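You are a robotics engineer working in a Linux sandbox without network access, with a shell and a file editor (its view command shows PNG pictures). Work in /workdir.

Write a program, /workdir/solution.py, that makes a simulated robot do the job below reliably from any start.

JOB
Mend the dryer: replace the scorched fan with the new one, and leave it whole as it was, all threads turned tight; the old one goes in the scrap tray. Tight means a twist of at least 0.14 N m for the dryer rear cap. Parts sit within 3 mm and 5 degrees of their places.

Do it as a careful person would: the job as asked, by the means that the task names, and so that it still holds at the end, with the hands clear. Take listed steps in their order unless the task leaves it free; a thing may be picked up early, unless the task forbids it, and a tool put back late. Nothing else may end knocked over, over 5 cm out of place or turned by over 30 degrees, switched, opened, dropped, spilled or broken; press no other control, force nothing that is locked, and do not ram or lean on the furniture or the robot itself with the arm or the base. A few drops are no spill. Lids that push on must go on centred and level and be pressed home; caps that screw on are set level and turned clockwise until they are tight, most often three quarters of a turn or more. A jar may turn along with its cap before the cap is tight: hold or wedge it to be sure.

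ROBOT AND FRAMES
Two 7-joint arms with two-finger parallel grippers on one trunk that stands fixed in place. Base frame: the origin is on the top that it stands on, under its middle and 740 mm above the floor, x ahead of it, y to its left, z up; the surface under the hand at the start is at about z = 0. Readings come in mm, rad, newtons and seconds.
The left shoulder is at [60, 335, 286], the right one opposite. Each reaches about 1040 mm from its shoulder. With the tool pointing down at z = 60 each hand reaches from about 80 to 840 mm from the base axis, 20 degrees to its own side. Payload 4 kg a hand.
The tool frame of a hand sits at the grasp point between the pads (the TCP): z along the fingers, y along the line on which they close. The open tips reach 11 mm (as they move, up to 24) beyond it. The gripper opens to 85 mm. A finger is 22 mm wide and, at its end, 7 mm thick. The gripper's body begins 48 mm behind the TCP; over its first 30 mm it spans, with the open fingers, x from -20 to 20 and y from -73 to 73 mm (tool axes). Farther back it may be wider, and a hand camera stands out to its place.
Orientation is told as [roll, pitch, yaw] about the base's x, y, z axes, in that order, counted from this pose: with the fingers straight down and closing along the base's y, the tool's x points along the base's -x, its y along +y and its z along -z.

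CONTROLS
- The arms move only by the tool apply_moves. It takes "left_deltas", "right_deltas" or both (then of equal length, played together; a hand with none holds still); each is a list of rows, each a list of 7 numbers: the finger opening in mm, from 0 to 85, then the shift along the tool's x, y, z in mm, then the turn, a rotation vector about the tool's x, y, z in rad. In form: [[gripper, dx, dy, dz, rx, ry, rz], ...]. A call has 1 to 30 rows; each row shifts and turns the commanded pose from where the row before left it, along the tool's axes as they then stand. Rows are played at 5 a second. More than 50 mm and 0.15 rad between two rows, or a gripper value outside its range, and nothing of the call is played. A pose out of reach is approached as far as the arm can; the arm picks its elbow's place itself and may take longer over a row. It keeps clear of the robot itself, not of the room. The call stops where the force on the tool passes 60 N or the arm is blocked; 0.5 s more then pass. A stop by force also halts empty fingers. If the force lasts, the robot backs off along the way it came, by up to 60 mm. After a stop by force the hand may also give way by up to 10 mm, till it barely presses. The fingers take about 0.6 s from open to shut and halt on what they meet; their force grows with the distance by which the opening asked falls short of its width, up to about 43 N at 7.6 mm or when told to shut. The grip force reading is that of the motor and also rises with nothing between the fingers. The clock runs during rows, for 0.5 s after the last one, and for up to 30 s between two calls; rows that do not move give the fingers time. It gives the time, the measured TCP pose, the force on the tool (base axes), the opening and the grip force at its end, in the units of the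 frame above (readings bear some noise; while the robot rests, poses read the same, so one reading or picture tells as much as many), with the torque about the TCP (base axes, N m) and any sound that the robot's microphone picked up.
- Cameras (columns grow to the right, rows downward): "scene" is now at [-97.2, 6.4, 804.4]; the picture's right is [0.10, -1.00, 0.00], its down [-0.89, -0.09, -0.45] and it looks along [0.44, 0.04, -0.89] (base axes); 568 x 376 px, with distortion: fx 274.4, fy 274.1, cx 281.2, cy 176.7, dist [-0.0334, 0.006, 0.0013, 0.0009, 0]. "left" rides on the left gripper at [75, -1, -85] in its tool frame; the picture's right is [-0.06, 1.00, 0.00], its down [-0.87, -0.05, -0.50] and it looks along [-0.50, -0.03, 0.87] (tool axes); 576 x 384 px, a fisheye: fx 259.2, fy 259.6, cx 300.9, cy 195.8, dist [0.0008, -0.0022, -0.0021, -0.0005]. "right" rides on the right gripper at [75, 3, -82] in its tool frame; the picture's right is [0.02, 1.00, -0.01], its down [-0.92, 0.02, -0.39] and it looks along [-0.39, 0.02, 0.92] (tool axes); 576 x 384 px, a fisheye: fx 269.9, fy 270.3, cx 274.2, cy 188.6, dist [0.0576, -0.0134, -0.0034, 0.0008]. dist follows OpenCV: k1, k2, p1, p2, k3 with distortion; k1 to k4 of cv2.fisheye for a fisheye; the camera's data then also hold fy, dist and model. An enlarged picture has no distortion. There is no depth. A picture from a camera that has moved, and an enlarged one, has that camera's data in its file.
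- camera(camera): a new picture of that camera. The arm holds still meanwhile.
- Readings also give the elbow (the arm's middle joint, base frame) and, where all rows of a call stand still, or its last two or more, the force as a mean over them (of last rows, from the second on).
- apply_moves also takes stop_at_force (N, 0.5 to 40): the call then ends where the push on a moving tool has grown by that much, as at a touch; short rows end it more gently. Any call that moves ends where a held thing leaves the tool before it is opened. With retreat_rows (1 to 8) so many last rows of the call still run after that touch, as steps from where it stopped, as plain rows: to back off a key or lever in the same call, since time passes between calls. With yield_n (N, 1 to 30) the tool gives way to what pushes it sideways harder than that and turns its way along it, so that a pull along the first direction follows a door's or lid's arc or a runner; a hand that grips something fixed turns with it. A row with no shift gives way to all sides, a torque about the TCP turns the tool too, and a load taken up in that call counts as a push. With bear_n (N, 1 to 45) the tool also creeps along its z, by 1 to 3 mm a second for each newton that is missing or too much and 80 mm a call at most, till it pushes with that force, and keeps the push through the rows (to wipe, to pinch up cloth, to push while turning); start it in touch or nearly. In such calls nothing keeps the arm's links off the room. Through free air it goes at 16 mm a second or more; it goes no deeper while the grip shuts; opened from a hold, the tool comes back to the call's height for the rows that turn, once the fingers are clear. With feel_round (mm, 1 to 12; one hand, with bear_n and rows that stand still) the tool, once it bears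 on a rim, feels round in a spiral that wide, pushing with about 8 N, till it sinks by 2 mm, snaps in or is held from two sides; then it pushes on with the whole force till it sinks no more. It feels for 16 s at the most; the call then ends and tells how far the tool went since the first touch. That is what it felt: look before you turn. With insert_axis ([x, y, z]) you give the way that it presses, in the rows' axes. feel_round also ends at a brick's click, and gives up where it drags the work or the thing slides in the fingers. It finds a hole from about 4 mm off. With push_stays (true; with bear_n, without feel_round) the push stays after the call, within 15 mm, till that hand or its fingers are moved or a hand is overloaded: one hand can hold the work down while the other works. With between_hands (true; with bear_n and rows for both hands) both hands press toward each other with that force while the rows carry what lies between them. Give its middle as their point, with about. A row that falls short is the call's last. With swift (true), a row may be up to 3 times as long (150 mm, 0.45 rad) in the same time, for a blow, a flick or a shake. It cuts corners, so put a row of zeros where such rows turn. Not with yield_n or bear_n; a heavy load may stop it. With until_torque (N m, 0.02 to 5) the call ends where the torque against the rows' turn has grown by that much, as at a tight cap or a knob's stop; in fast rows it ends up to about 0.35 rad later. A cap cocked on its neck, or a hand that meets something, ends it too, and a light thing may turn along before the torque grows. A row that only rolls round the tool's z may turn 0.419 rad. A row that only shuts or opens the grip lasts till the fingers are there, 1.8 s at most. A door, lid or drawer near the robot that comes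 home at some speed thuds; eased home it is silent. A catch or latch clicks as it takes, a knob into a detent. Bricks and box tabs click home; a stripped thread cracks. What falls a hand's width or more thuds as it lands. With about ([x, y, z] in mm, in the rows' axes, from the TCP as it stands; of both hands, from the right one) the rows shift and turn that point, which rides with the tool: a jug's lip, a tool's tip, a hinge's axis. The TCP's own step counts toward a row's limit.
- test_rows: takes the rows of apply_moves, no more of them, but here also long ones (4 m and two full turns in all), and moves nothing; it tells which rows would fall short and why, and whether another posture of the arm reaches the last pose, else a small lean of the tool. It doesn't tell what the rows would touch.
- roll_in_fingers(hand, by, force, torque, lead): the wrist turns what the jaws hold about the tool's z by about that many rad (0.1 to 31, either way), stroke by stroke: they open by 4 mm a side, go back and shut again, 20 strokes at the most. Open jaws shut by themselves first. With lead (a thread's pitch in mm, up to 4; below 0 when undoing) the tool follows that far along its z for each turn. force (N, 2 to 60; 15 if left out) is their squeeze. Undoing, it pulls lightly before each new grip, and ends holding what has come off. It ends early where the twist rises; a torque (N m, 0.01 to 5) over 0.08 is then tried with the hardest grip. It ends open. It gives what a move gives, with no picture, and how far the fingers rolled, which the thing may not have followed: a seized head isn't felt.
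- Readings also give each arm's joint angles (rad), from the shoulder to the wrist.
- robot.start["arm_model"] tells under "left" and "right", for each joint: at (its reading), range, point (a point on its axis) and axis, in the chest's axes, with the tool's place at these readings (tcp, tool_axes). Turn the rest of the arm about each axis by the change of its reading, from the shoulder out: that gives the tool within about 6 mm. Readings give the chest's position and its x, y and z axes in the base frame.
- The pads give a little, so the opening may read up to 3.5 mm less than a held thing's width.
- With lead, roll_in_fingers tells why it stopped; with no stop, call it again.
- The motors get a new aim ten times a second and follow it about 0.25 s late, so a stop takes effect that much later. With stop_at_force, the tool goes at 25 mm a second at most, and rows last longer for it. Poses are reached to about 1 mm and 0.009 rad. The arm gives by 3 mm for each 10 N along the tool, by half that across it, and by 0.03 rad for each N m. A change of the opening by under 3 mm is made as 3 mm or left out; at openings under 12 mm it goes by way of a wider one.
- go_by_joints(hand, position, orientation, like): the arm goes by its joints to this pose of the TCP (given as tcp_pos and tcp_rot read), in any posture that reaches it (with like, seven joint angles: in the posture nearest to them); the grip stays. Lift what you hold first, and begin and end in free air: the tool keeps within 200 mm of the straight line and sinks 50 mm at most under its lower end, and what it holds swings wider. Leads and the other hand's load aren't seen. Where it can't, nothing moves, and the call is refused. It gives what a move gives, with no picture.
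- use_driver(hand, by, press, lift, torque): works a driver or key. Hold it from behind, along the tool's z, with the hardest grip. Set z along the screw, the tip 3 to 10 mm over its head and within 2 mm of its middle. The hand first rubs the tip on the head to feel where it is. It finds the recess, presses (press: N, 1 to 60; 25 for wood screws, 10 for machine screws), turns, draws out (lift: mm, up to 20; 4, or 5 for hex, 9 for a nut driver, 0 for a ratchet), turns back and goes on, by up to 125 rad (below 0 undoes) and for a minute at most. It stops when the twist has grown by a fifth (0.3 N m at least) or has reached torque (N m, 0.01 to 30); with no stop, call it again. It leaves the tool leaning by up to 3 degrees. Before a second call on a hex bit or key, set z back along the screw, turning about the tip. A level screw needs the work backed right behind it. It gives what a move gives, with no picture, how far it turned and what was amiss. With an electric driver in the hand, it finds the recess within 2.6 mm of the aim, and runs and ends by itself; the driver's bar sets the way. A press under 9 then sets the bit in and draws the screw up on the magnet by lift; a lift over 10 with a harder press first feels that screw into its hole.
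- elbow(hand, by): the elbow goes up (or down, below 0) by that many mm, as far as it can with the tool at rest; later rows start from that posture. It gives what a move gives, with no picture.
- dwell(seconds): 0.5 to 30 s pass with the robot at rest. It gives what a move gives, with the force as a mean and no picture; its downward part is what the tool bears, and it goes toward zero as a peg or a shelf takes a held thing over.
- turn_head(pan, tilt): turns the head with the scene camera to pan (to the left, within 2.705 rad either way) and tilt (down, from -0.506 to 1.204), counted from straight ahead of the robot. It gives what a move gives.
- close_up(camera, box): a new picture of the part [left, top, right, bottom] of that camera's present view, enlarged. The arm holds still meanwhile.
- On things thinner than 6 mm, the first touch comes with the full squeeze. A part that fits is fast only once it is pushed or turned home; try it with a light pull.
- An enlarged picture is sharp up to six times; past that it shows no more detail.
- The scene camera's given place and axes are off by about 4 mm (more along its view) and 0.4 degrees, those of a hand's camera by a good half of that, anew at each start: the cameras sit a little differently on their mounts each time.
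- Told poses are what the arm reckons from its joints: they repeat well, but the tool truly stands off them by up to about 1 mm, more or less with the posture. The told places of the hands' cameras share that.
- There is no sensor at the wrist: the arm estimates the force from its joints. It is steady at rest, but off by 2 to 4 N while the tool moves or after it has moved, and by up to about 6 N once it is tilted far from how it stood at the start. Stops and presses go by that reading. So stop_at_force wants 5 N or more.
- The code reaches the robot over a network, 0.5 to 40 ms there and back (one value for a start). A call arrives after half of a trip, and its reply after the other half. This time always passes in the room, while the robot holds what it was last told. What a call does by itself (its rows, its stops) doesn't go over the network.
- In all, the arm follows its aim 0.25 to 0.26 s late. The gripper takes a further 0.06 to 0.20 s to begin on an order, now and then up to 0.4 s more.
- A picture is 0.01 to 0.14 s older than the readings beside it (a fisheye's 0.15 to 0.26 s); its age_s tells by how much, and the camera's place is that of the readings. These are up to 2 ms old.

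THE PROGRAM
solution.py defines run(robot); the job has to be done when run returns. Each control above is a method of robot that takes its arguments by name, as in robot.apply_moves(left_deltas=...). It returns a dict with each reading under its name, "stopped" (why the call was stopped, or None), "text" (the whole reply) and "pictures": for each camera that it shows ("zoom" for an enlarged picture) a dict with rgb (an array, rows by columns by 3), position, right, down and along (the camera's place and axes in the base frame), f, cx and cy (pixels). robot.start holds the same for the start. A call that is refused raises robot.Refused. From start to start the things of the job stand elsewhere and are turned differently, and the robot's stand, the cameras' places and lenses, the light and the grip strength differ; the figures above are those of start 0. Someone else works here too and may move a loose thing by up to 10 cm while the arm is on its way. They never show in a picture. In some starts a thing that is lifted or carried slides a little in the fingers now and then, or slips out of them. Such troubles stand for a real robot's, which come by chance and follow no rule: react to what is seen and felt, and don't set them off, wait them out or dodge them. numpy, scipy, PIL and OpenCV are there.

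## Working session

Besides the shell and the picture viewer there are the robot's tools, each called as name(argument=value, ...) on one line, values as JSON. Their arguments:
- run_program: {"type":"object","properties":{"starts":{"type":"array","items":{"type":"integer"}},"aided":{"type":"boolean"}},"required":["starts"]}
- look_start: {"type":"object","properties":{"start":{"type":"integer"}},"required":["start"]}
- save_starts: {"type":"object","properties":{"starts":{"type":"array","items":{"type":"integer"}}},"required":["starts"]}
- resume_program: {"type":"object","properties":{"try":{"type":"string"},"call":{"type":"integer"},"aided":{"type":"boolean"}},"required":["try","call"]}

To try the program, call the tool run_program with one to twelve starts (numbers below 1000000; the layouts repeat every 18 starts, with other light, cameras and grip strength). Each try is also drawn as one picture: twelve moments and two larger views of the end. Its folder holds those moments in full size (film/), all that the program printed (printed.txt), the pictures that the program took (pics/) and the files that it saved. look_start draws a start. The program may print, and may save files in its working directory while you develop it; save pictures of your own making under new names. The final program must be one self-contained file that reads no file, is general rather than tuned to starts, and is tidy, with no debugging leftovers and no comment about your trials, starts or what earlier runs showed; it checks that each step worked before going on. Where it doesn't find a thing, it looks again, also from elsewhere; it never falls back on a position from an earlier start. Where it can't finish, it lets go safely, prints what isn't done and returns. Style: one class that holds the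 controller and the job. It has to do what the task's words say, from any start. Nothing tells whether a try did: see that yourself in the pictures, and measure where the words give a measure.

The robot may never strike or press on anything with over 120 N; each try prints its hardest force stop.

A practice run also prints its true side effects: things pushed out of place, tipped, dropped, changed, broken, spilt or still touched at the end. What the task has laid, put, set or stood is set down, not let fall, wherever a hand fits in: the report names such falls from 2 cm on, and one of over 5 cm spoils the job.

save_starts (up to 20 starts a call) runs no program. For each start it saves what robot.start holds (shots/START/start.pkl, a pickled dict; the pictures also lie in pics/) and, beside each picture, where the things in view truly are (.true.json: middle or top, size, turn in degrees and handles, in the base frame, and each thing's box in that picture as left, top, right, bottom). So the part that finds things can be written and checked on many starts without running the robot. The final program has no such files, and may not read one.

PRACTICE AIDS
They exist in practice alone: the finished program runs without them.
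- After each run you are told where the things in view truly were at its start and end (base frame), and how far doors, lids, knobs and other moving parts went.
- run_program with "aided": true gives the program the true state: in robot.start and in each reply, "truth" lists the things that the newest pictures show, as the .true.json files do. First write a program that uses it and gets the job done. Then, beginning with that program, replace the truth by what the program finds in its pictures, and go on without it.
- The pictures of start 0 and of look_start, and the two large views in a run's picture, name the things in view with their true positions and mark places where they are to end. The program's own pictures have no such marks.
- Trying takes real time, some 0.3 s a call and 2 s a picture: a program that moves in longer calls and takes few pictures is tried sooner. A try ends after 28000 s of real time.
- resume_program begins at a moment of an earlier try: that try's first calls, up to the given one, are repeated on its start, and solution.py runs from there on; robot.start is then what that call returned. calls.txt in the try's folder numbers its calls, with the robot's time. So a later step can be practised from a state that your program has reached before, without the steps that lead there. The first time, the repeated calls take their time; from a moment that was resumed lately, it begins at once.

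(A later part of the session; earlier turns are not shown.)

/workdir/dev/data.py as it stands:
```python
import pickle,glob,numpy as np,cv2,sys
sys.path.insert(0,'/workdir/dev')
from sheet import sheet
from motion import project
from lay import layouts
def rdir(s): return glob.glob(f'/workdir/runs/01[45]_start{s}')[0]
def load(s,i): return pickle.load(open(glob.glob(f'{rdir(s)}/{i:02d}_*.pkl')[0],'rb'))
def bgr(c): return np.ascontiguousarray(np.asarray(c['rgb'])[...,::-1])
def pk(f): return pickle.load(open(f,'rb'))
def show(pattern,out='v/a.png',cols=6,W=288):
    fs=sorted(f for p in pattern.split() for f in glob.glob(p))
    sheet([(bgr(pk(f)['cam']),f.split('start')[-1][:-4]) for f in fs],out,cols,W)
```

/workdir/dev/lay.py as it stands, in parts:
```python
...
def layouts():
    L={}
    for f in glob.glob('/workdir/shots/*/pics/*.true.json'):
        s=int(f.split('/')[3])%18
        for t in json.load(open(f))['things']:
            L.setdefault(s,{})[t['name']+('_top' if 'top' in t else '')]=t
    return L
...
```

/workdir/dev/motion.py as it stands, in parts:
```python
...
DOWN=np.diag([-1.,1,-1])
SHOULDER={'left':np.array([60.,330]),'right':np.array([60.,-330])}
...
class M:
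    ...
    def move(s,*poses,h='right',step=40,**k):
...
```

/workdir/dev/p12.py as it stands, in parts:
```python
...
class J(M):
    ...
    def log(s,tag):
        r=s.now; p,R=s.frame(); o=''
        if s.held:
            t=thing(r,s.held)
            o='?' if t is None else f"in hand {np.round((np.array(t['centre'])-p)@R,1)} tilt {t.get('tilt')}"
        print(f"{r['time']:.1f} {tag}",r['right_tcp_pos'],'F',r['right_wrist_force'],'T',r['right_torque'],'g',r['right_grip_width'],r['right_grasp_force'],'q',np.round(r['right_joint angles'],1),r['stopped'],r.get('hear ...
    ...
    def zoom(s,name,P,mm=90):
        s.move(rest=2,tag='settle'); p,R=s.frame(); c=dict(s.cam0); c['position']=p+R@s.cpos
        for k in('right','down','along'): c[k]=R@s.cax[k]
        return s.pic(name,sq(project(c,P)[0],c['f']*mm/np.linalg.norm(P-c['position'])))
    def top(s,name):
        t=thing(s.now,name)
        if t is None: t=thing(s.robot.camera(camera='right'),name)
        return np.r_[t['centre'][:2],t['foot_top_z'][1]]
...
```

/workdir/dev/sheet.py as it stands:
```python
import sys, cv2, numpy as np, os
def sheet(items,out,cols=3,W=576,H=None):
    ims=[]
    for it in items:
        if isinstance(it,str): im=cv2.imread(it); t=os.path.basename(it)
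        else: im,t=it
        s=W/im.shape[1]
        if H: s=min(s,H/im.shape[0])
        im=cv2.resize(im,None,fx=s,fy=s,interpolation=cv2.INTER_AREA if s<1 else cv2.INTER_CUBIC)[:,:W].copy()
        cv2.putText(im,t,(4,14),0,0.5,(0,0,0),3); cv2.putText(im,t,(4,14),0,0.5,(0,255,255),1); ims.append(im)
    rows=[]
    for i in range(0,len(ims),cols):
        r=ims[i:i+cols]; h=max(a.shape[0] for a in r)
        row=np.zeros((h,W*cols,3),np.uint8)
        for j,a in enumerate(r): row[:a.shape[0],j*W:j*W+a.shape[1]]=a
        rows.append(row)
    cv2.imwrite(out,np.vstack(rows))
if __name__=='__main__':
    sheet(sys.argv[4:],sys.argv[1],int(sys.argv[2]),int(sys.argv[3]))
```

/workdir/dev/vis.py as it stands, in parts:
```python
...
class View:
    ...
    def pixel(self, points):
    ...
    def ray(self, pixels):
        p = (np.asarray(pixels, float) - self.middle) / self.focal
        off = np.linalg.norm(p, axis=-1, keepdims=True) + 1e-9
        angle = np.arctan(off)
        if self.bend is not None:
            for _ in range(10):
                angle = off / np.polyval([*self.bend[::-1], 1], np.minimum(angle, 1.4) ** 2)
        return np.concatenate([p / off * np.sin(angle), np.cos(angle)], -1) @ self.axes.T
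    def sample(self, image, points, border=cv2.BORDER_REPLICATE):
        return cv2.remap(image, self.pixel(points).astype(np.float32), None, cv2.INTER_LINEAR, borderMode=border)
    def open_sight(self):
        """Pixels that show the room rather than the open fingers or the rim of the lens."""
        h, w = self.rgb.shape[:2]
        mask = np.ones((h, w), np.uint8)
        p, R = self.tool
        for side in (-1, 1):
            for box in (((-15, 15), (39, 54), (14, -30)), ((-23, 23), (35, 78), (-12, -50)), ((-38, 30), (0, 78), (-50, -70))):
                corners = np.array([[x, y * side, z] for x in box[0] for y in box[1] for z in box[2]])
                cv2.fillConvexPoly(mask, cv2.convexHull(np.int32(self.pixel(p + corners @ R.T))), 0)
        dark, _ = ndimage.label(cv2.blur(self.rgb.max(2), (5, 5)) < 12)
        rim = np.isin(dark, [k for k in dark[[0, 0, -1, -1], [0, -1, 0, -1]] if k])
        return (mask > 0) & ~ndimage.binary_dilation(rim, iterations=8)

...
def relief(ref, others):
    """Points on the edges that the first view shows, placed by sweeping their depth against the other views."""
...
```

View /workdir/v/a.png

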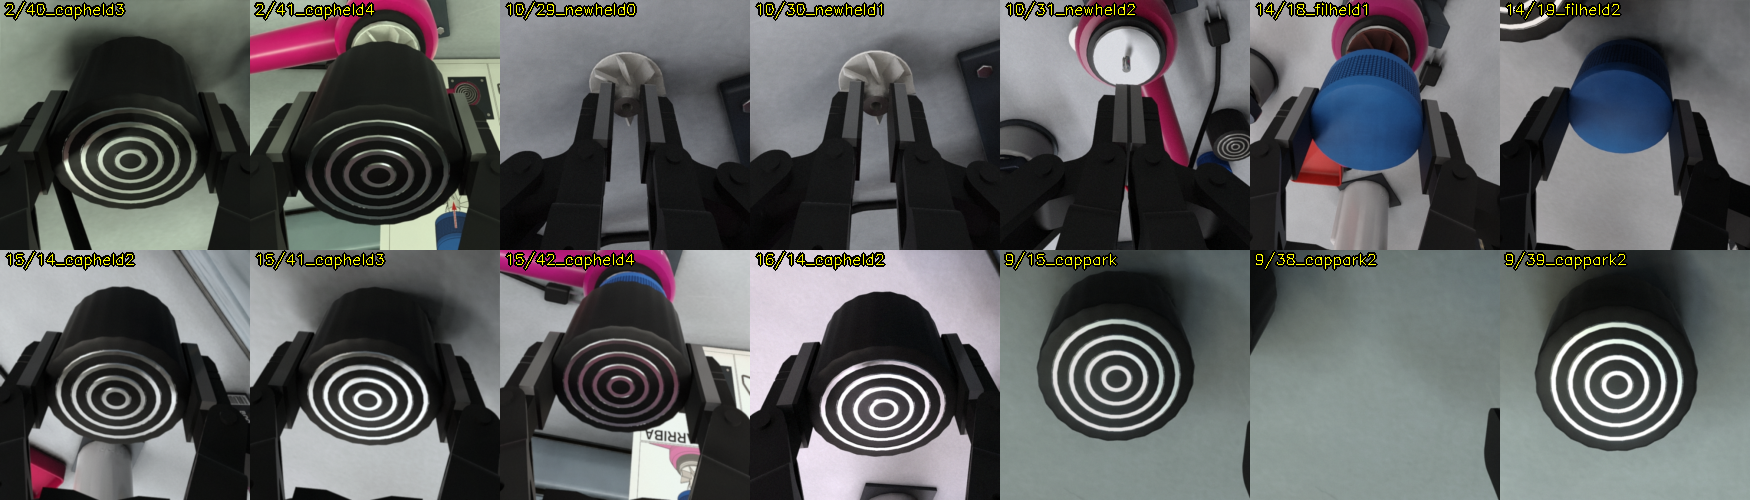

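```bash
cd /workdir && for s in 16 12; do echo == $s; grep -E "^[0-9.]+ (move|roll|over|down)" runs/018_start$s/printed.txt | sed -E 's/^([0-9.]+ [a-z]+).* (\[[^]]*\]) F.* q (\[[^]]*\]).*/\1 \2 \3/; s/ +/ /g' | awk '$1<130' | sed -n '2,42p' | awk 'NR%2==1'; done; ls runs/018_start16/film | head -20; python3 dev/sheet.py v/a.png 3 560 $(ls runs/018_start16/film/* | sed -n '1p;4p;5p') $(ls runs/018_start15/film/* | sed -n '3p;4p') $(ls runs/018_start12/film/* | sed -n '7p')
```

```text
== 16
10.2 move [279.7, -80.4, 380.1] [ 0.7 0. -0.1 1.6 0. 1.5 2.3]
13.3 move [219.5, -20.4, 379.8] [ 0.8 0.1 -0.3 1.5 0. 1.5 2. ]
17.1 move [279.8, 189.5, 380.1] [ 1.1 0.7 -0.3 0.7 0.2 1.8 1.9]
20.0 move [311.3, 72.9, 294.9] [ 0.9 0.4 -0.2 1.4 0.1 1.4 1.5]
25.9 move [310.5, 73.3, 207.5] [ 1.1 0.5 0.2 1.6 -0.1 1.1 0.1]
31.8 move [310.4, 72.9, 295.8] [ 1.4 0.4 0.6 1.4 -0.3 1.4 -1.3]
37.0 move [311.0, 72.7, 220.2] [ 1.2 0.5 0.3 1.5 -0.1 1.1 0.1]
51.9 roll [309.0, 73.8, 174.1] [ 0.4 0.8 -1.1 1.6 0.8 1.2 0.9]
62.8 roll [309.5, 73.3, 174.9] [ 0.4 0.8 -1.2 1.6 0.8 1.3 0.8]
73.8 roll [310.1, 72.9, 175.8] [ 0.4 0.9 -1.3 1.6 0.9 1.3 0.8]
85.2 roll [309.9, 73.2, 177.0] [ 0.3 0.9 -1.3 1.6 0.9 1.4 0.8]
96.4 roll [309.4, 73.5, 178.2] [ 0.3 0.9 -1.4 1.6 0.9 1.4 0.7]
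108.2 roll [309.3, 73.8, 180.4] [ 0.3 1. -1.4 1.6 1. 1.4 0.7]
119.7 down [410.8, -228.1, 136.0] [-0.4 0.6 -1. 2. 0.7 0.9 -0.7]
== 12
9.7 move [279.9, -80.9, 379.9] [ 0.6 0.1 -0.3 1.6 0. 1.5 2.3]
12.9 move [219.7, -20.1, 379.6] [ 0.7 0.1 -0.4 1.5 0. 1.5 2. ]
16.8 move [280.0, 190.1, 379.8] [ 1. 0.7 -0.4 0.7 0.3 1.8 1.8]
20.0 move [167.1, 136.0, 299.1] [ 1.1 0.5 -0.4 1.3 0.2 1.4 1.4]
26.1 move [167.3, 136.1, 212.4] [ 1.3 0.5 -0.1 1.5 0. 1.1 -0. ]
32.2 move [166.9, 135.8, 300.2] [ 1.6 0.4 0.4 1.4 -0.1 1.4 -1.4]
37.5 move [167.3, 136.5, 224.7] [ 1.3 0.5 -0. 1.5 0. 1.2 0. ]
52.0 roll [166.8, 136.5, 178.4] [ 0.7 0.9 -1.3 1.6 0.9 1.3 0.8]
62.4 roll [167.4, 136.3, 179.3] [ 0.7 0.9 -1.3 1.6 0.9 1.4 0.8]
72.5 roll [166.8, 136.5, 180.3] [ 0.7 1. -1.4 1.6 1. 1.4 0.7]
82.5 roll [167.1, 136.4, 181.2] [ 0.7 1. -1.4 1.6 1. 1.5 0.7]
92.7 roll [166.9, 136.3, 182.4] [ 0.7 0.8 -1.1 1.6 0.7 1.3 0.9]
102.8 roll [167.2, 136.1, 183.9] [ 0.7 0.9 -1.3 1.6 0.9 1.3 0.8]
114.7 down [310.1, -76.1, 42.1] [ 0.4 0.7 -0.6 2.1 0.8 0.6 -0.7]
128.3 down [167.7, 135.4, 230.0] [ 0.8 0.7 -1. 1.5 0.6 1.3 -0.5]
00_0s.png
01_26s.png
02_43s.png
03_64s.png
04_81s.png
05_103s.png
06_125s.png
07_154s.png
08_186s.png
09_231s.png
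10_273s.png
11_332s.png
```

View /workdir/v/a.png

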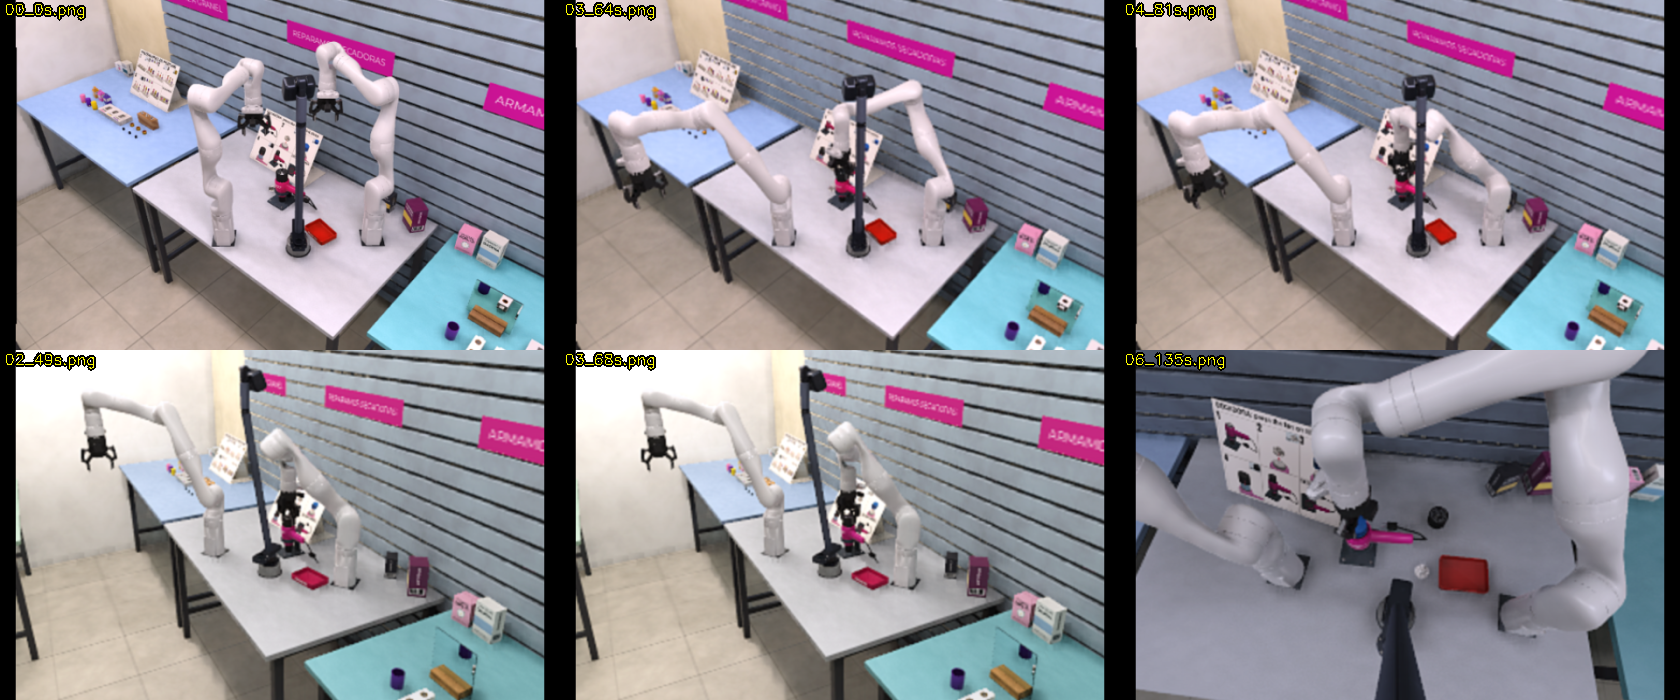

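```bash
cd /workdir && cat > dev/p13.py <<'E'
def swing(r):
    p=np.array(r['right_tcp_pos']); R=Rotation.from_euler('xyz',r['right_tcp_rot']).as_matrix()@DOWN
    w=(p-309*R[:,2])[:2]-SHOULDER['right']; e=np.array(r['right_elbow'][:2])-SHOULDER['right']
    return round((w[0]*e[1]-w[1]*e[0])/np.linalg.norm(w))
def run(robot):
    import io,contextlib
    m=M(robot)
    def quiet(*a,**k):
        with contextlib.redirect_stdout(io.StringIO()): m.move(*a,**k)
    a=m.aim['left']; d=a[:2]-SHOULDER['left']; az=np.arctan2(d[1],d[0]); r=np.hypot(*d)
    way=[]
    for t in np.linspace(0,1,7):
        b=az+(2.1-az)*t; rr=r+(480-r)*t*t
        way.append([*(SHOULDER['left']+rr*np.array([np.cos(b),np.sin(b)])),430,(a[3]-az)*(1-t*.5)+t*.5*(-np.pi)+b])
    quiet(*way,h='left')
    y0=np.arctan2(380,190)-np.pi
    for half,step in((1.5,.07),(1.5,.14),(1.5,.2),(1.5,.3),(1.0,.14),(1.0,.25),(1.0,.4),(2.0,.14)):
        quiet([250,50,220,y0]); r=robot.elbow(hand='right',by=100); out=[('elbow',swing(r),r['time']-m.now['time'],r['right_tcp_pos'])]
        quiet([250,50,220,y0-half]); out.append(swing(m.now))
        n=int(np.ceil(2*half/step)); t=m.now['time']
        for sg in(-1,1,-1,1,-1,1):
            r=robot.apply_moves(right_deltas=[[85,0,0,0,0,0,sg*2*half/n]]*(n//2)); r=robot.apply_moves(right_deltas=[[85,0,0,0,0,0,sg*2*half/n]]*(n-n//2)); out.append((swing(r),round(r['right_joint angles'][6],1)))
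        print(half,step,out,'s/stroke',round((r['time']-t)/6,1))
    print(robot.elbow(hand='right',by=100)['text'][:300])
E
cat dev/motion.py dev/p13.py > solution.py
```

```text
(no output)
```

run_program(starts=[3], aided=true)

```text
start 3: the program ran to its end; ended at 291 s after 123 calls; force stops 0; side effects: none; picture: runs/019_start3/film.png
truly, at the start (base frame, mm): new fan middle [260.0, 313.0, 4.0], turned -155.0 degrees; dryer rear cap middle [347.0, 173.0, 160.0], turned 24.0 degrees; scrap tray top [262.0, -104.0, -2.0], turned -111.0 degrees; dryer repair leaflet middle [579.0, 433.0, 128.0], turned -91.0 degrees; scrap tray middle [262.0, -104.0, 8.0], turned -111.0 degrees
truly, at the end (base frame, mm): new fan middle [260.0, 313.0, 4.0], turned -155.0 degrees; dryer rear cap middle [347.0, 173.0, 160.0], turned 24.0 degrees; scrap tray top [262.0, -104.0, -2.0], turned -111.0 degrees; scrap tray middle [262.0, -104.0, 8.0], turned -111.0 degrees
1.5 0.07 [('elbow', 23, 0.7999999999999989, [249.8, 49.7, 220.4]), 62, (-11, 1.5), (62, -1.2), (-10, 1.5), (64, -1.3), (-14, 1.5), (61, -1.2)] s/stroke 9.7
1.5 0.14 [('elbow', 21, 0.8999999999999915, [249.4, 49.9, 220.4]), 64, (-12, 1.5), (61, -1.3), (-11, 1.5), (60, -1.3), (-11, 1.5), (60, -1.3)] s/stroke 5.5
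1.5 0.2 [('elbow', 20, 0.7999999999999972, [250.7, 49.7, 220.6]), 62, (-14, 1.5), (60, -1.3), (-15, 1.5), (61, -1.3), (-14, 1.5), (62, -1.3)] s/stroke 4.1
1.5 0.3 [('elbow', 22, 0.8999999999999773, [249.8, 50.1, 220.3]), 59, (-203, 0.8), (132, -1.0), (-212, 0.8), (132, -1.0), (-213, 0.8), (132, -1.0)] s/stroke 3.4
1.0 0.14 [('elbow', 40, 1.3000000000000114, [249.9, 50.1, 220.6]), 68, (12, 1.1), (69, -0.7), (13, 1.1), (64, -0.7), (13, 1.1), (64, -0.7)] s/stroke 4.1
1.0 0.25 [('elbow', 37, 0.799999999999983, [250.5, 50.0, 220.6]), 63, (-105, 0.6), (92, -0.7), (-101, 0.7), (96, -0.6), (-102, 0.7), (97, -0.6)] s/stroke 2.7
1.0 0.4 [('elbow', 26, 1.4000000000000057, [250.3, 50.3, 220.3]), 48, (-147, 0.5), (50, -0.8), (-147, 0.5), (49, -0.8), (-148, 0.5), (48, -0.8)] s/stroke 2.5
2.0 0.14 [('elbow', 20, 0.8000000000000114, [249.8, 49.5, 220.5]), 76, (-27, 1.9), (77, -1.7), (-26, 1.9), (74, -1.7), (-28, 1.9), (74, -1.7)] s/stroke 6.9
time: 291.3
left_tcp_pos: [-181.3, 744.4, 429.6]
left_tcp_rot: [0.003, -0.004, -2.587]
left_wrist_force: [0.7, -1.7, 0.3]
left_torque: [0.3, 0.04, 0.02]
left_grip_width: 85.2
left_grasp_force: 0.1
left_joint angles: [0.482, -0.614, 1.902, 0.946, 0.616, 1.908, 1.159]
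left_elbow: [-144.0, 452.0, 633.0
```

```bash
cd /workdir && sed -i "s/01\[45\]_start/01[78]_start/" dev/data.py && cat >> dev/vis.py <<'E'

def bare(view):
    """Pixels that show the bare table: the largest even stretch of the picture."""
    image = np.log(cv2.GaussianBlur(view.rgb, (0, 0), 1.2) + 25)
    slope = np.hypot(*np.gradient(image, axis=(0, 1))).mean(2)
    even = (slope < 0.016) & view.open_sight()
    disc = cv2.getStructuringElement(cv2.MORPH_ELLIPSE, (7, 7))
    labels, _ = ndimage.label(cv2.erode(np.uint8(even), disc))
    best = np.bincount(labels.ravel())[1:].argmax() + 1
    return cv2.dilate(np.uint8(labels == best), disc)
E
sed -i 's/(((-15, 15), (39, 54), (14, -30)), ((-23, 23), (35, 78), (-12, -50)), ((-38, 30), (0, 78), (-50, -70)))/(((-20, 22), (33, 60), (20, -30)), ((-30, 28), (28, 84), (-8, -50)), ((-38, 34), (0, 84), (-46, -66)))/' dev/vis.py
cat > dev/t1.py <<'E'
from data import *
from vis import *
import time
L=layouts(); ims=[]
G=np.stack(np.meshgrid(np.arange(-100,780,3.),np.arange(-560,700,3.),[-4.],indexing='ij'),-1)[:,:,0]
for s in range(18):
    V=[View(d['cam'],d['frame']) for d in (load(s,i) for i in range(6))]
    t=time.time(); P=np.vstack([relief(V[1],[V[0],V[2]]),relief(V[4],[V[3],V[5]])]); print(s,len(P),round(time.time()-t,1),end='; ')
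    np.save(f'v/cloud{s}.npy',P)
    B=sum(v.sample(bare(v),G,cv2.BORDER_CONSTANT) for v in V)
    im=np.uint8(np.dstack([np.where(B>0,np.minimum(255,190+B*20),110)]*3)); P=P[np.argsort(P[:,2])]
    col=cv2.applyColorMap(np.uint8(np.clip(P[:,2]+20,0,255))[:,None],cv2.COLORMAP_JET)[:,0]
    for p,c in zip(P,col): cv2.circle(im,(int((560+p[1])/3),int((100+p[0])/3)),0,c.tolist(),-1)
    ims.append((im,str(s)))
sheet(ims,'v/a.png',4,420)
E
python3 dev/t1.py
```

```text
0 17096 1.7; 1 14490 1.5; 2 14616 1.5; 3 9316 1.4; 4 18646 1.4; 5 11796 1.5; 6 13401 1.5; 7 15613 1.5; 8 14538 1.4; 9 12239 1.4; 10 14865 1.5; 11 11397 1.4; 12 15767 1.5; 13 12338 1.4; 14 13783 1.4; 15 12818 1.4; 16 12741 1.4; 17 15644 1.6; 
```

View /workdir/v/a.png

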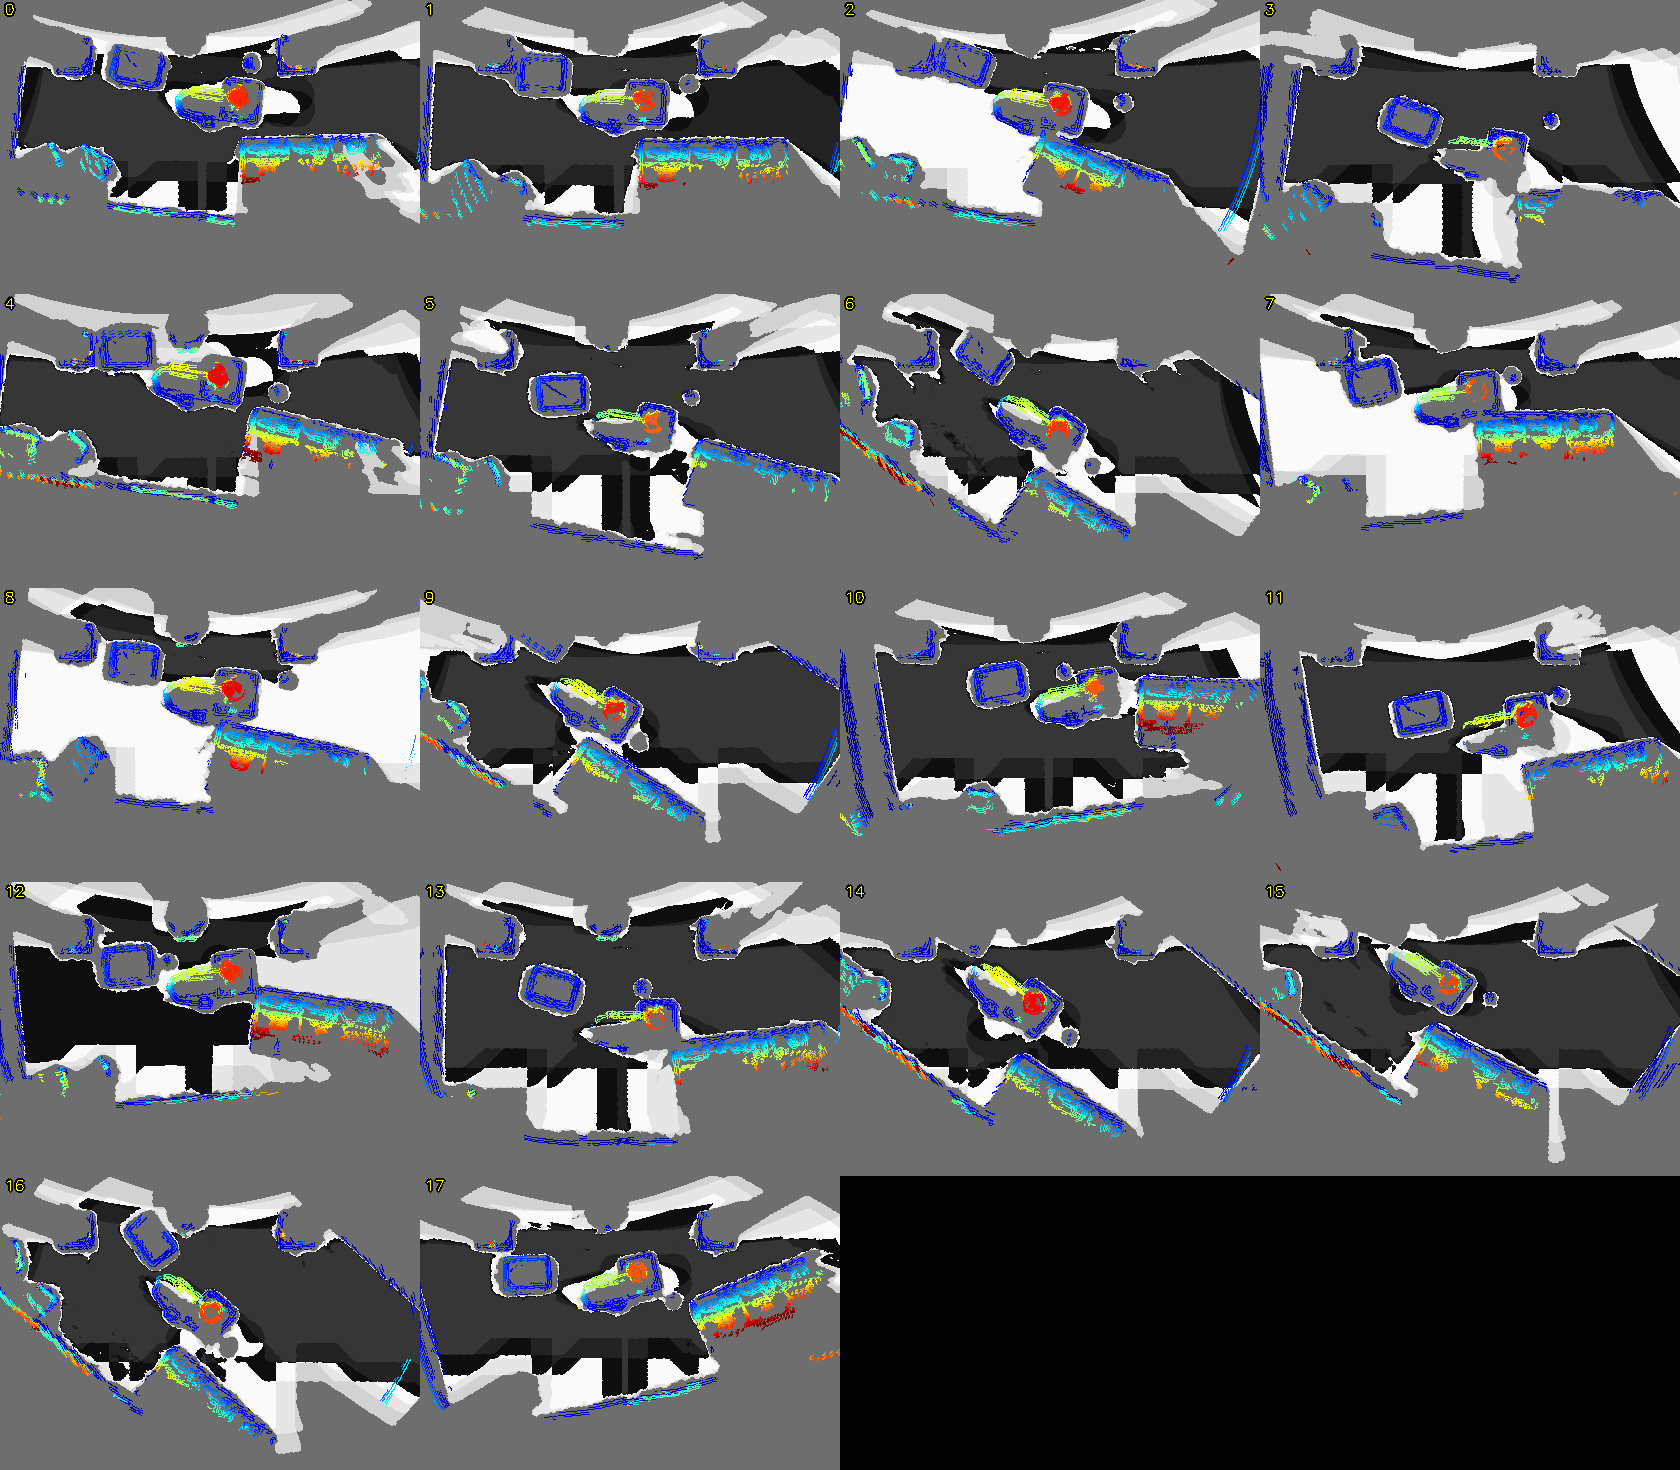

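```bash
cd /workdir && cat > dev/t3.py <<'E'
# radial profiles of cap rings from the nearest-to-vertical zooms
from data import *
from vis import *
L=layouts()
th=np.linspace(0,2*np.pi,180,endpoint=False); rr=np.arange(1,34,0.1)
U=np.stack([np.cos(th),np.sin(th),0*th],-1)[:,None]*rr[None,:,None]
def prof(v,g,c): return v.sample(g,c+U).mean(0)
def centre(v,c):
    g=np.log(cv2.GaussianBlur(v.rgb.mean(2),(0,0),1.5)+10)
    f=lambda d:-np.var(prof(v,g,c+[*d,0])[:235])
    d=min(((x,y) for x in range(-6,7,1) for y in range(-6,7,1)),key=f)
    d=minimize(f,d,method='Nelder-Mead',options=dict(initial_simplex=np.array(d)+[[0,0],[.5,0],[0,.5]],xatol=0.01,fatol=1)).x
    return c+[*d,0]
import re
out={}
for s in range(18):
    c=L[s]['dryer rear cap']; top=np.r_[c['centre'][:2],c['foot_top_z'][1]]
    V=[View(d['cam'],d['frame']) for d in (load(s,i) for i in range(6,11))]; zt=load(s,11)['frame'][0][2]-24.4
    rays=[v.ray(v.pixel(centre(v,top))) for v in V]
    def res(x,touch=True):
        o=[]
        for v,d in zip(V,rays):
            R=v.tool[1]; dd=R@Rotation.from_rotvec(x[6:]/1000).apply(R.T@d); o+=list(np.cross(x[:3]-v.origin-R@x[3:6],dd)/0.25)
        return np.r_[o,x[3:6]/2.5,x[6:]/4,(x[2]-zt)/0.2*touch]
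    x0=least_squares(res,np.r_[top,np.zeros(6)],args=(False,)).x
    r=least_squares(res,x0); x=r.x; out[s]=x
    v=V[0]; R=v.tool[1]; v.origin+=R@x[3:6]; v.axes=R@Rotation.from_rotvec(x[6:]/1000).as_matrix()@R.T@v.axes
    p=np.gradient(prof(v,np.log(v.rgb.mean(2)+10),centre(v,x[:3]))); k=c['size'][0]/57.2
    e=[rr[np.argmax(sg*p*(np.abs(rr-r0*k)<2))] for r0 in(4.6,10.8,16.8,22.8) for sg in(1,-1)]
    print(s,'D',c['size'][0],load(s,12)['width'],'err',np.round(x[:3]-top,1),'notouch',round(x0[2]-top[2],1),'cam',np.round(x[3:],1),'rms',round(np.sqrt((r.fun[:15]**2).sum()/5)*.25,2),np.round(e,1))
pickle.dump(out,open('v/calib.pkl','wb'))
E
python3 dev/t3.py
```

```text
0 D 57.0 56.8 err [ 0.3 -0.1 -0.3] notouch 3.9 cam [ 2.3  2.3  3.5 -1.   0.1 -0.4] rms 0.16 [ 3.8  5.9  9.7 11.7 15.5 17.6 21.4 23.4]
1 D 59.0 58.5 err [0.4 0.2 0.5] notouch -1.6 cam [ 0.2  1.3 -1.8  0.9  1.2 -0.3] rms 0.1 [ 3.8  6.   9.7 12.  15.7 17.9 21.6 23.8]
2 D 61.0 61.0 err [ 0.2 -0.3 -0.3] notouch 3.9 cam [ 0.1  0.1  3.7  1.  -1.5 -0. ] rms 0.1 [ 4.   6.4 10.3 12.6 16.6 18.9 22.8 25.1]
3 D 57.0 56.4 err [-0.1 -0.4  0.3] notouch 1.9 cam [ 0.6  1.2  1.3  0.4 -0.2 -0.2] rms 0.1 [ 3.7  5.8  9.5 11.6 15.3 17.3 21.  23.1]
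4 D 61.0 60.4 err [-0.7 -0.1  0.2] notouch 2.1 cam [-0.1  0.4  1.6  0.5 -0.9 -0.1] rms 0.05 [ 4.   6.2 10.2 12.4 16.4 18.6 22.6 24.8]
5 D 55.0 54.8 err [ 0.2 -0.  -0.1] notouch -1.8 cam [ 0.6 -0.2 -1.4 -0.4  1.2  0. ] rms 0.1 [ 3.7  5.6  9.2 11.2 14.8 16.8 20.4 22.4]
6 D 60.0 58.8 err [-0.3 -0.3 -0.3] notouch 2.5 cam [ 1.2 -0.2  2.4  1.8 -0.1  0.1] rms 0.17 [ 4.   6.1 10.  12.2 16.1 18.2 22.2 24.3]
7 D 58.0 58.0 err [0.4 0.1 0.2] notouch -0.2 cam [ 3.2  1.8 -0.3 -2.7  2.5 -0.3] rms 0.07 [ 3.8  5.9  9.7 11.7 15.6 17.6 21.5 23.5]
8 D 63.0 62.8 err [-0.6  0.4 -0.2] notouch 2.3 cam [-0.3  0.9  2.1  0.9 -1.4 -0.2] rms 0.14 [ 4.2  6.5 10.6 12.9 17.  19.3 23.4 25.7]
9 D 60.0 59.2 err [-0.6 -0.1 -0.5] notouch 3.3 cam [ 0.3  2.9  3.3 -0.3 -1.3 -0.6] rms 0.16 [ 3.9  6.2  9.9 12.2 16.  18.3 22.1 24.3]
10 D 57.0 56.8 err [-0.4  0.3 -0.4] notouch 3.1 cam [-1.3 -2.   3.  -2.8 -1.9  0.4] rms 0.14 [ 3.7  5.9  9.5 11.7 15.3 17.5 21.1 23.2]
11 D 63.0 62.0 err [ 0.5 -0.3 -0.2] notouch -0.5 cam [ 0.9 -2.6 -0.2 -1.2  0.7  0.5] rms 0.06 [ 4.1  6.5 10.4 12.8 16.8 19.2 23.2 25.5]
12 D 60.0 59.2 err [-0.1  0.4  0. ] notouch 2.9 cam [ 1.1  1.7  2.5 -1.9 -0.2 -0.3] rms 0.11 [ 4.   6.2 10.1 12.3 16.2 18.4 22.4 24.5]
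13 D 59.0 58.5 err [-0.3  0.5  0. ] notouch 1.2 cam [-2.   0.9  1.   0.1 -1.9 -0.2] rms 0.07 [ 3.9  6.   9.8 12.  15.8 17.9 21.8 23.9]
14 D 63.0 62.3 err [ 0.6 -0.8 -0.5] notouch -0.4 cam [ 3.8  2.8  0.1 -2.5  2.7 -0.5] rms 0.21 [ 4.1  6.5 10.6 12.9 17.  19.3 23.4 25.7]
15 D 57.0 57.2 err [ 0.6 -0.5 -0.8] notouch -0.2 cam [-0.8  1.5  0.5  0.7 -0.7 -0.3] rms 0.11 [ 3.7  5.9  9.5 11.8 15.4 17.6 21.2 23.4]
16 D 58.0 57.5 err [-0.6  0.6 -0.4] notouch 3.2 cam [ 0.   0.3  3.1  0.  -1.2 -0. ] rms 0.19 [ 3.8  5.9  9.7 11.8 15.5 17.7 21.4 23.5]
17 D 55.0 55.1 err [-0.4  0.4  0. ] notouch 2.3 cam [ 0.7 -0.2  2.  -3.9 -0.5  0. ] rms 0.14 [ 3.7  5.7  9.3 11.3 15.  16.9 20.6 22.6]
```

```bash
cd /workdir && cat > dev/a_vision.py <<'E'
"""Replace the scorched fan of a hair dryer that stands nose down in its stand.

The right arm does the job by its own camera and its sense of force. Lengths are in mm and
angles in rad. A pose is [x, y, z, yaw, lean x, lean y]; a part's place is its top and its axis.
"""
from types import SimpleNamespace

import cv2
import numpy as np
from scipy import ndimage
from scipy.optimize import least_squares
from scipy.spatial import cKDTree
from scipy.spatial.transform import Rotation

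UP = np.array([0.0, 0.0, 1.0])
DOWN = np.diag([-1.0, 1.0, -1.0])


def unit(vectors):
    return vectors / np.maximum(np.linalg.norm(vectors, axis=-1, keepdims=True), 1e-9)


def level(angles):
    return np.stack([np.cos(angles), np.sin(angles), np.zeros_like(angles)], -1)


def lattice(xs, ys, zs):
    return np.stack(np.meshgrid(xs, ys, zs, indexing='ij'), -1).astype(float)


def fingertip(opening):
    """How far the tips reach beyond the TCP at this opening."""
    return 24.4 - 13.4 * (opening / 85) ** 2


def pixels(view, points):
    p = (points - view.origin) @ view.axes
    if view.bend is None:
        scale = 1 / np.maximum(p[..., 2], 1e-3)
    else:
        off = np.hypot(p[..., 0], p[..., 1]) + 1e-9
        angle = np.arctan2(off, p[..., 2])
        scale = angle * np.polyval(view.bend, np.minimum(angle, 1.4) ** 2) / off
    return (p[..., :2] * scale[..., None] * view.focal + view.middle).astype(np.float32)


def rays(view, where):
    p = (where - view.middle) / view.focal
    off = np.linalg.norm(p, axis=-1, keepdims=True) + 1e-9
    angle = np.arctan(off)
    if view.bend is not None:
        for _ in range(10):
            angle = off / np.polyval(view.bend, np.minimum(angle, 1.4) ** 2)
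    return np.concatenate([p / off * np.sin(angle), np.cos(angle)], -1) @ view.axes.T


def sample(view, image, points):
    """The image at a two-dimensional array of points; zero outside the picture."""
    return cv2.remap(image, pixels(view, points), None, cv2.INTER_LINEAR)


def make_view(picture, tcp, tool, opening, trim):
    """A hand-camera picture, its place corrected by trim (shift and turn in the tool's axes)."""
    axes = np.stack([picture[key] for key in ('right', 'down', 'along')], 1)
    view = SimpleNamespace(
        rgb=np.asarray(picture['rgb'], np.float32), tcp=tcp, tool=tool, edges={},
        origin=np.asarray(picture['position']) + tool @ trim[:3],
        axes=tool @ Rotation.from_rotvec(trim[3:]).as_matrix() @ tool.T @ axes,
        focal=np.array([picture['f'], picture.get('fy', picture['f'])]),
        middle=np.array([picture['cx'], picture['cy']]),
        bend=[*picture['dist'][::-1], 1] if picture.get('model') == 'fisheye' else None)
    view.clear = np.ones(view.rgb.shape[:2], np.uint8)
    pad, tip = opening / 2, fingertip(opening)
    for xs, ys, zs in (((-12, 12), (pad - 0.5, pad + 9), (tip + 1, tip - 40)),
                       ((-15, 15), (pad + 5, pad + 16), (tip - 17, tip - 40)),
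                       ((-21, 21), (pad - 1, pad + 35), (tip - 36, -50)),
                       ((-38, 32), (0, 78), (-46, -66))):
        for side in (-1, 1):
            corners = tcp + lattice(xs, side * np.array(ys), zs).reshape(-1, 3) @ tool.T
            outline = np.int32(np.clip(pixels(view, corners), -20000, 20000))
            cv2.fillConvexPoly(view.clear, cv2.convexHull(outline), 0)
    if view.bend is not None:
        dark, _ = ndimage.label(cv2.blur(view.rgb.max(2), (5, 5)) < 12)
        view.clear[np.isin(dark, [k for k in dark[[0, 0, -1, -1], [0, -1, 0, -1]] if k])] = 0
        view.clear = cv2.erode(view.clear, np.ones((17, 17), np.uint8))
    return view


def edge_map(view, blur):
    """Thin edges as vectors of their doubled angle, spread over blur pixels."""
    if 0 not in view.edges:
        down, right = np.gradient(np.log(cv2.GaussianBlur(view.rgb, (0, 0), 1.2) + 10), axis=(0, 1))
        slope = np.sqrt(((right + 1j * down) ** 2).mean(2))
        floor = 2.5 * np.median(np.abs(slope)) + 0.002
        ridge = cv2.Canny(np.int16(slope.real * 1e4), np.int16(slope.imag * 1e4), floor * 1e4, floor * 1.6e4, L2gradient=True)
        field = -(ridge > 0).astype(float) * slope ** 2 / (np.abs(slope) ** 2 + floor ** 2)
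        view.edges[0] = np.dstack([field.real, field.imag]).astype(np.float32)
    if blur not in view.edges:
        spread = cv2.GaussianBlur(view.edges[0], (0, 0), blur) * np.float32(blur * 2.5)
        view.edges[blur] = spread / np.maximum(1, np.linalg.norm(spread, axis=2, keepdims=True) / 1.1)
    return view.edges[blur]


def contour(part, eye, tops, axes):
    """Points on a part's circles and flanks, their directions and whether the eye sees them."""
    height = ((eye - tops) * axes).sum(1, keepdims=True)
    across = eye - tops - height * axes + 1e-6
    away = np.linalg.norm(across, axis=1, keepdims=True)
    near = (across / away)[:, None]
    side = np.cross(axes[:, None], near)
    points, directions, seen = [], [], []
    for radius, depth, facing, is_rim in part.circles:
        angles = np.linspace(-np.pi, np.pi, int(10 + radius), endpoint=False)[:, None]
        points.append((tops - depth * axes)[:, None] + radius * (near * np.cos(angles) + side * np.sin(angles)))
        directions.append(side * np.cos(angles) - near * np.sin(angles))
        seen.append((facing * (height + depth) > 0.15 * away * (not is_rim)) | is_rim & (away * np.cos(angles.T) > radius))
    for radius, first, last in part.flanks:
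        depths = np.arange(first, last, 3.0)[:, None]
        cos = np.minimum(radius / away, 1)[:, None]
        for sign in (-1, 1):
            points.append(tops[:, None] - depths * axes[:, None] + radius * (near * cos + sign * side * np.sqrt(1 - cos ** 2)))
            directions.append(np.broadcast_to(axes[:, None], points[-1].shape))
            seen.append(np.broadcast_to(away > 1.5 * radius, points[-1].shape[:2]))
    return [np.concatenate(each, 1) for each in (points, directions, seen)]


def support(part, views, tops, axes, slack):
    """For each place: how many contour points lie within slack of an edge, and how many are in sight."""
    hits, counts = np.zeros(len(tops)), np.zeros(len(tops))
    for view in views:
        blur = max(1.0, round(2 * slack * view.focal[0] / np.linalg.norm(tops.mean(0) - view.origin)) / 2)
        for first in range(0, len(tops), 2000):
            batch = slice(first, first + 2000)
            points, directions, seen = contour(part, view.origin, tops[batch], axes[batch])
            where = pixels(view, points)
            x, y = np.moveaxis(unit(pixels(view, points + 0.5 * directions) - where), 2, 0)
            edge = cv2.remap(edge_map(view, blur), where, None, cv2.INTER_LINEAR)
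            seen = seen * cv2.remap(view.clear, where, None, cv2.INTER_NEAREST)
            hits[batch] += (seen * np.maximum(0, edge[..., 0] * (x * x - y * y) + edge[..., 1] * 2 * x * y)).sum(1)
            counts[batch] += seen.sum(1)
    return hits, counts
E
cat > dev/parts.py <<'E'
from data import *
from a_vision import *
CAL=pickle.load(open('/workdir/v/calib.pkl','rb'))
OUT=[22.4,22.7,23.95,22.05,23.7,21.4,23.25,22.5,24.55,23.2,22.15,24.35,23.45,22.85,24.55,22.3,22.45,21.6]
def view(s,pat,k=0):
    d=pk(sorted(glob.glob(f'{rdir(s)}/{pat}.pkl'))[k]); v=make_view(d['cam'],*d['frame'],d['width'],CAL[s][3:]/[1,1,1,1000,1000,1000]); v.truth={t['name']:t for t in d['truth']}; return v
def scaled(circles,flanks,k): return SimpleNamespace(circles=[(r*k,d*k,f,o) for r,d,f,o in circles],flanks=[tuple(k*np.array(f)) for f in flanks])
def draw(v,part,top,axis,edges=False):
    im=np.uint8(255*(v.rgb[...,::-1]/255)**0.7).copy(); edge_map(v,1.0)
    if edges: im=np.uint8(im*.6); im[np.linalg.norm(v.edges[0],axis=2)>0]=(255,255,255)
    im[v.clear==0,2]=110
    if top is not None:
        p,d,seen=contour(part,v.origin,top[None],axis[None])
        for u in pixels(v,p[0][seen[0]]): cv2.circle(im,tuple(np.int32(np.clip(u,-999,999)*16)),40,(0,255,0),-1,cv2.LINE_AA,4)
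    return im
E
cat > dev/t4.py <<'E'
from parts import *
from scipy.optimize import minimize
def cem(f,x,sd,n=60,it=14):
    rng=np.random.default_rng(0); sd=np.array(sd,float)
    for i in range(it):
        X=x+rng.normal(size=(n,len(x)))*sd; sl=max(.15,.8*.8**i); S=np.array([f(a,sl) for a in X]); E=X[np.argsort(-S)[:n//6]]; x=E.mean(0); sd=.5*sd+.5*E.std(0)
    return x
ims=[]
for s in (1,2,3,4,7,11,13,17):
    k=OUT[s]/22.35
    V=[view(s,'27_*'),view(s,'28_*')]; t=V[1].truth['new fan']; top=np.r_[t['centre'][:2],t['foot_top_z'][1]]
    mk=lambda x:scaled([(x[3],0,1,False),(x[4],0,1,True),(x[5],x[6],1,True)],[],k)
    def f(x,sl):
        h,c=support(mk(x),V,x[None,:3],UP[None],sl); return h[0]/c[0]
    x=cem(f,np.r_[top,2.5,6.7,19.8,18.5],[.6,.6,.6,.2,.2,.4,.7]); print(s,'fan',np.round(x[:3]-top,1),np.round(x[3:],2),round(f(x,.3),2),t['size'],round(k,3))
    if s in(1,3,11): ims.append((draw(V[1],mk(x),x[:3],UP,True),str(s)))
    V=[view(s,'16_*'),view(s,'17_*')]; t=V[1].truth['dryer filter']; top=np.r_[t['centre'][:2],t['foot_top_z'][1]]
    mk=lambda x:scaled([(x[3],0,1,True),(x[4],x[5],-1,True)],[],k)
    x=cem(f,np.r_[top,23.3,23.3,28.5],[.6,.6,.6,.4,.4,.7]); print(s,'fil',np.round(x[:3]-top,1),np.round(x[3:],2),round(f(x,.3),2),t['size'])
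    if s in(1,3,11): ims.append((draw(V[1],mk(x),x[:3],UP,True),str(s)))
sheet(ims,'v/a.png',3,576)
E
time python3 dev/t4.py
```

```text
1 fan [0.6 0.2 0.1] [ 2.5   6.69 19.66 18.92] 0.82 [40.0, 40.0, 20.0] 1.016
1 fil [ 1.3  0.7 -0.1] [22.96 23.66 28.8 ] 0.74 [48.0, 48.0, 30.0]
2 fan [ 0.3  0.8 -0. ] [ 2.53  6.47 19.79 18.64] 0.87 [42.0, 42.0, 21.0] 1.072
2 fil [ 0.3  0.2 -0.7] [22.93 23.53 28.71] 0.9 [51.0, 51.0, 31.0]
3 fan [ 0.2  0.1 -0.1] [ 2.54  6.9  19.91 18.46] 0.79 [39.0, 39.0, 19.0] 0.987
3 fil [ 0.2 -0.1 -0.8] [22.98 23.53 29.04] 0.89 [47.0, 47.0, 29.0]
4 fan [-0.5  0.5  0. ] [ 2.59  6.45 19.86 18.72] 0.85 [42.0, 42.0, 21.0] 1.06
4 fil [-0.7  0.8  0.6] [22.86 23.65 27.92] 0.91 [50.0, 50.0, 31.0]
7 fan [0.9 0.2 0.2] [ 2.56  6.38 19.71 19.03] 0.86 [40.0, 40.0, 20.0] 1.007
7 fil [ 0.3  0.4 -0.6] [22.8  23.56 28.53] 0.87 [48.0, 48.0, 30.0]
11 fan [-0.1  0.5 -0.9] [ 2.56  6.87 19.81 18.51] 0.86 [43.0, 43.0, 21.0] 1.089
11 fil [ 1.1  0.4 -0.1] [22.89 23.58 28.41] 0.94 [52.0, 52.0, 32.0]
13 fan [0.6 0.3 0.1] [ 2.55  6.92 19.69 18.31] 0.81 [40.0, 40.0, 20.0] 1.022
13 fil [-0.2  0.8 -0.8] [23.06 23.52 29.23] 0.89 [48.0, 48.0, 30.0]
17 fan [ 0.1  0.3 -1.6] [ 2.58  6.51 19.96 18.73] 0.81 [38.0, 38.0, 19.0] 0.966
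17 fil [-0.1  0.8 -0.6] [23.02 23.53 29.12] 0.98 [46.0, 46.0, 28.0]
real	0m6.720s
user	0m6.842s
sys	0m0.096s
```

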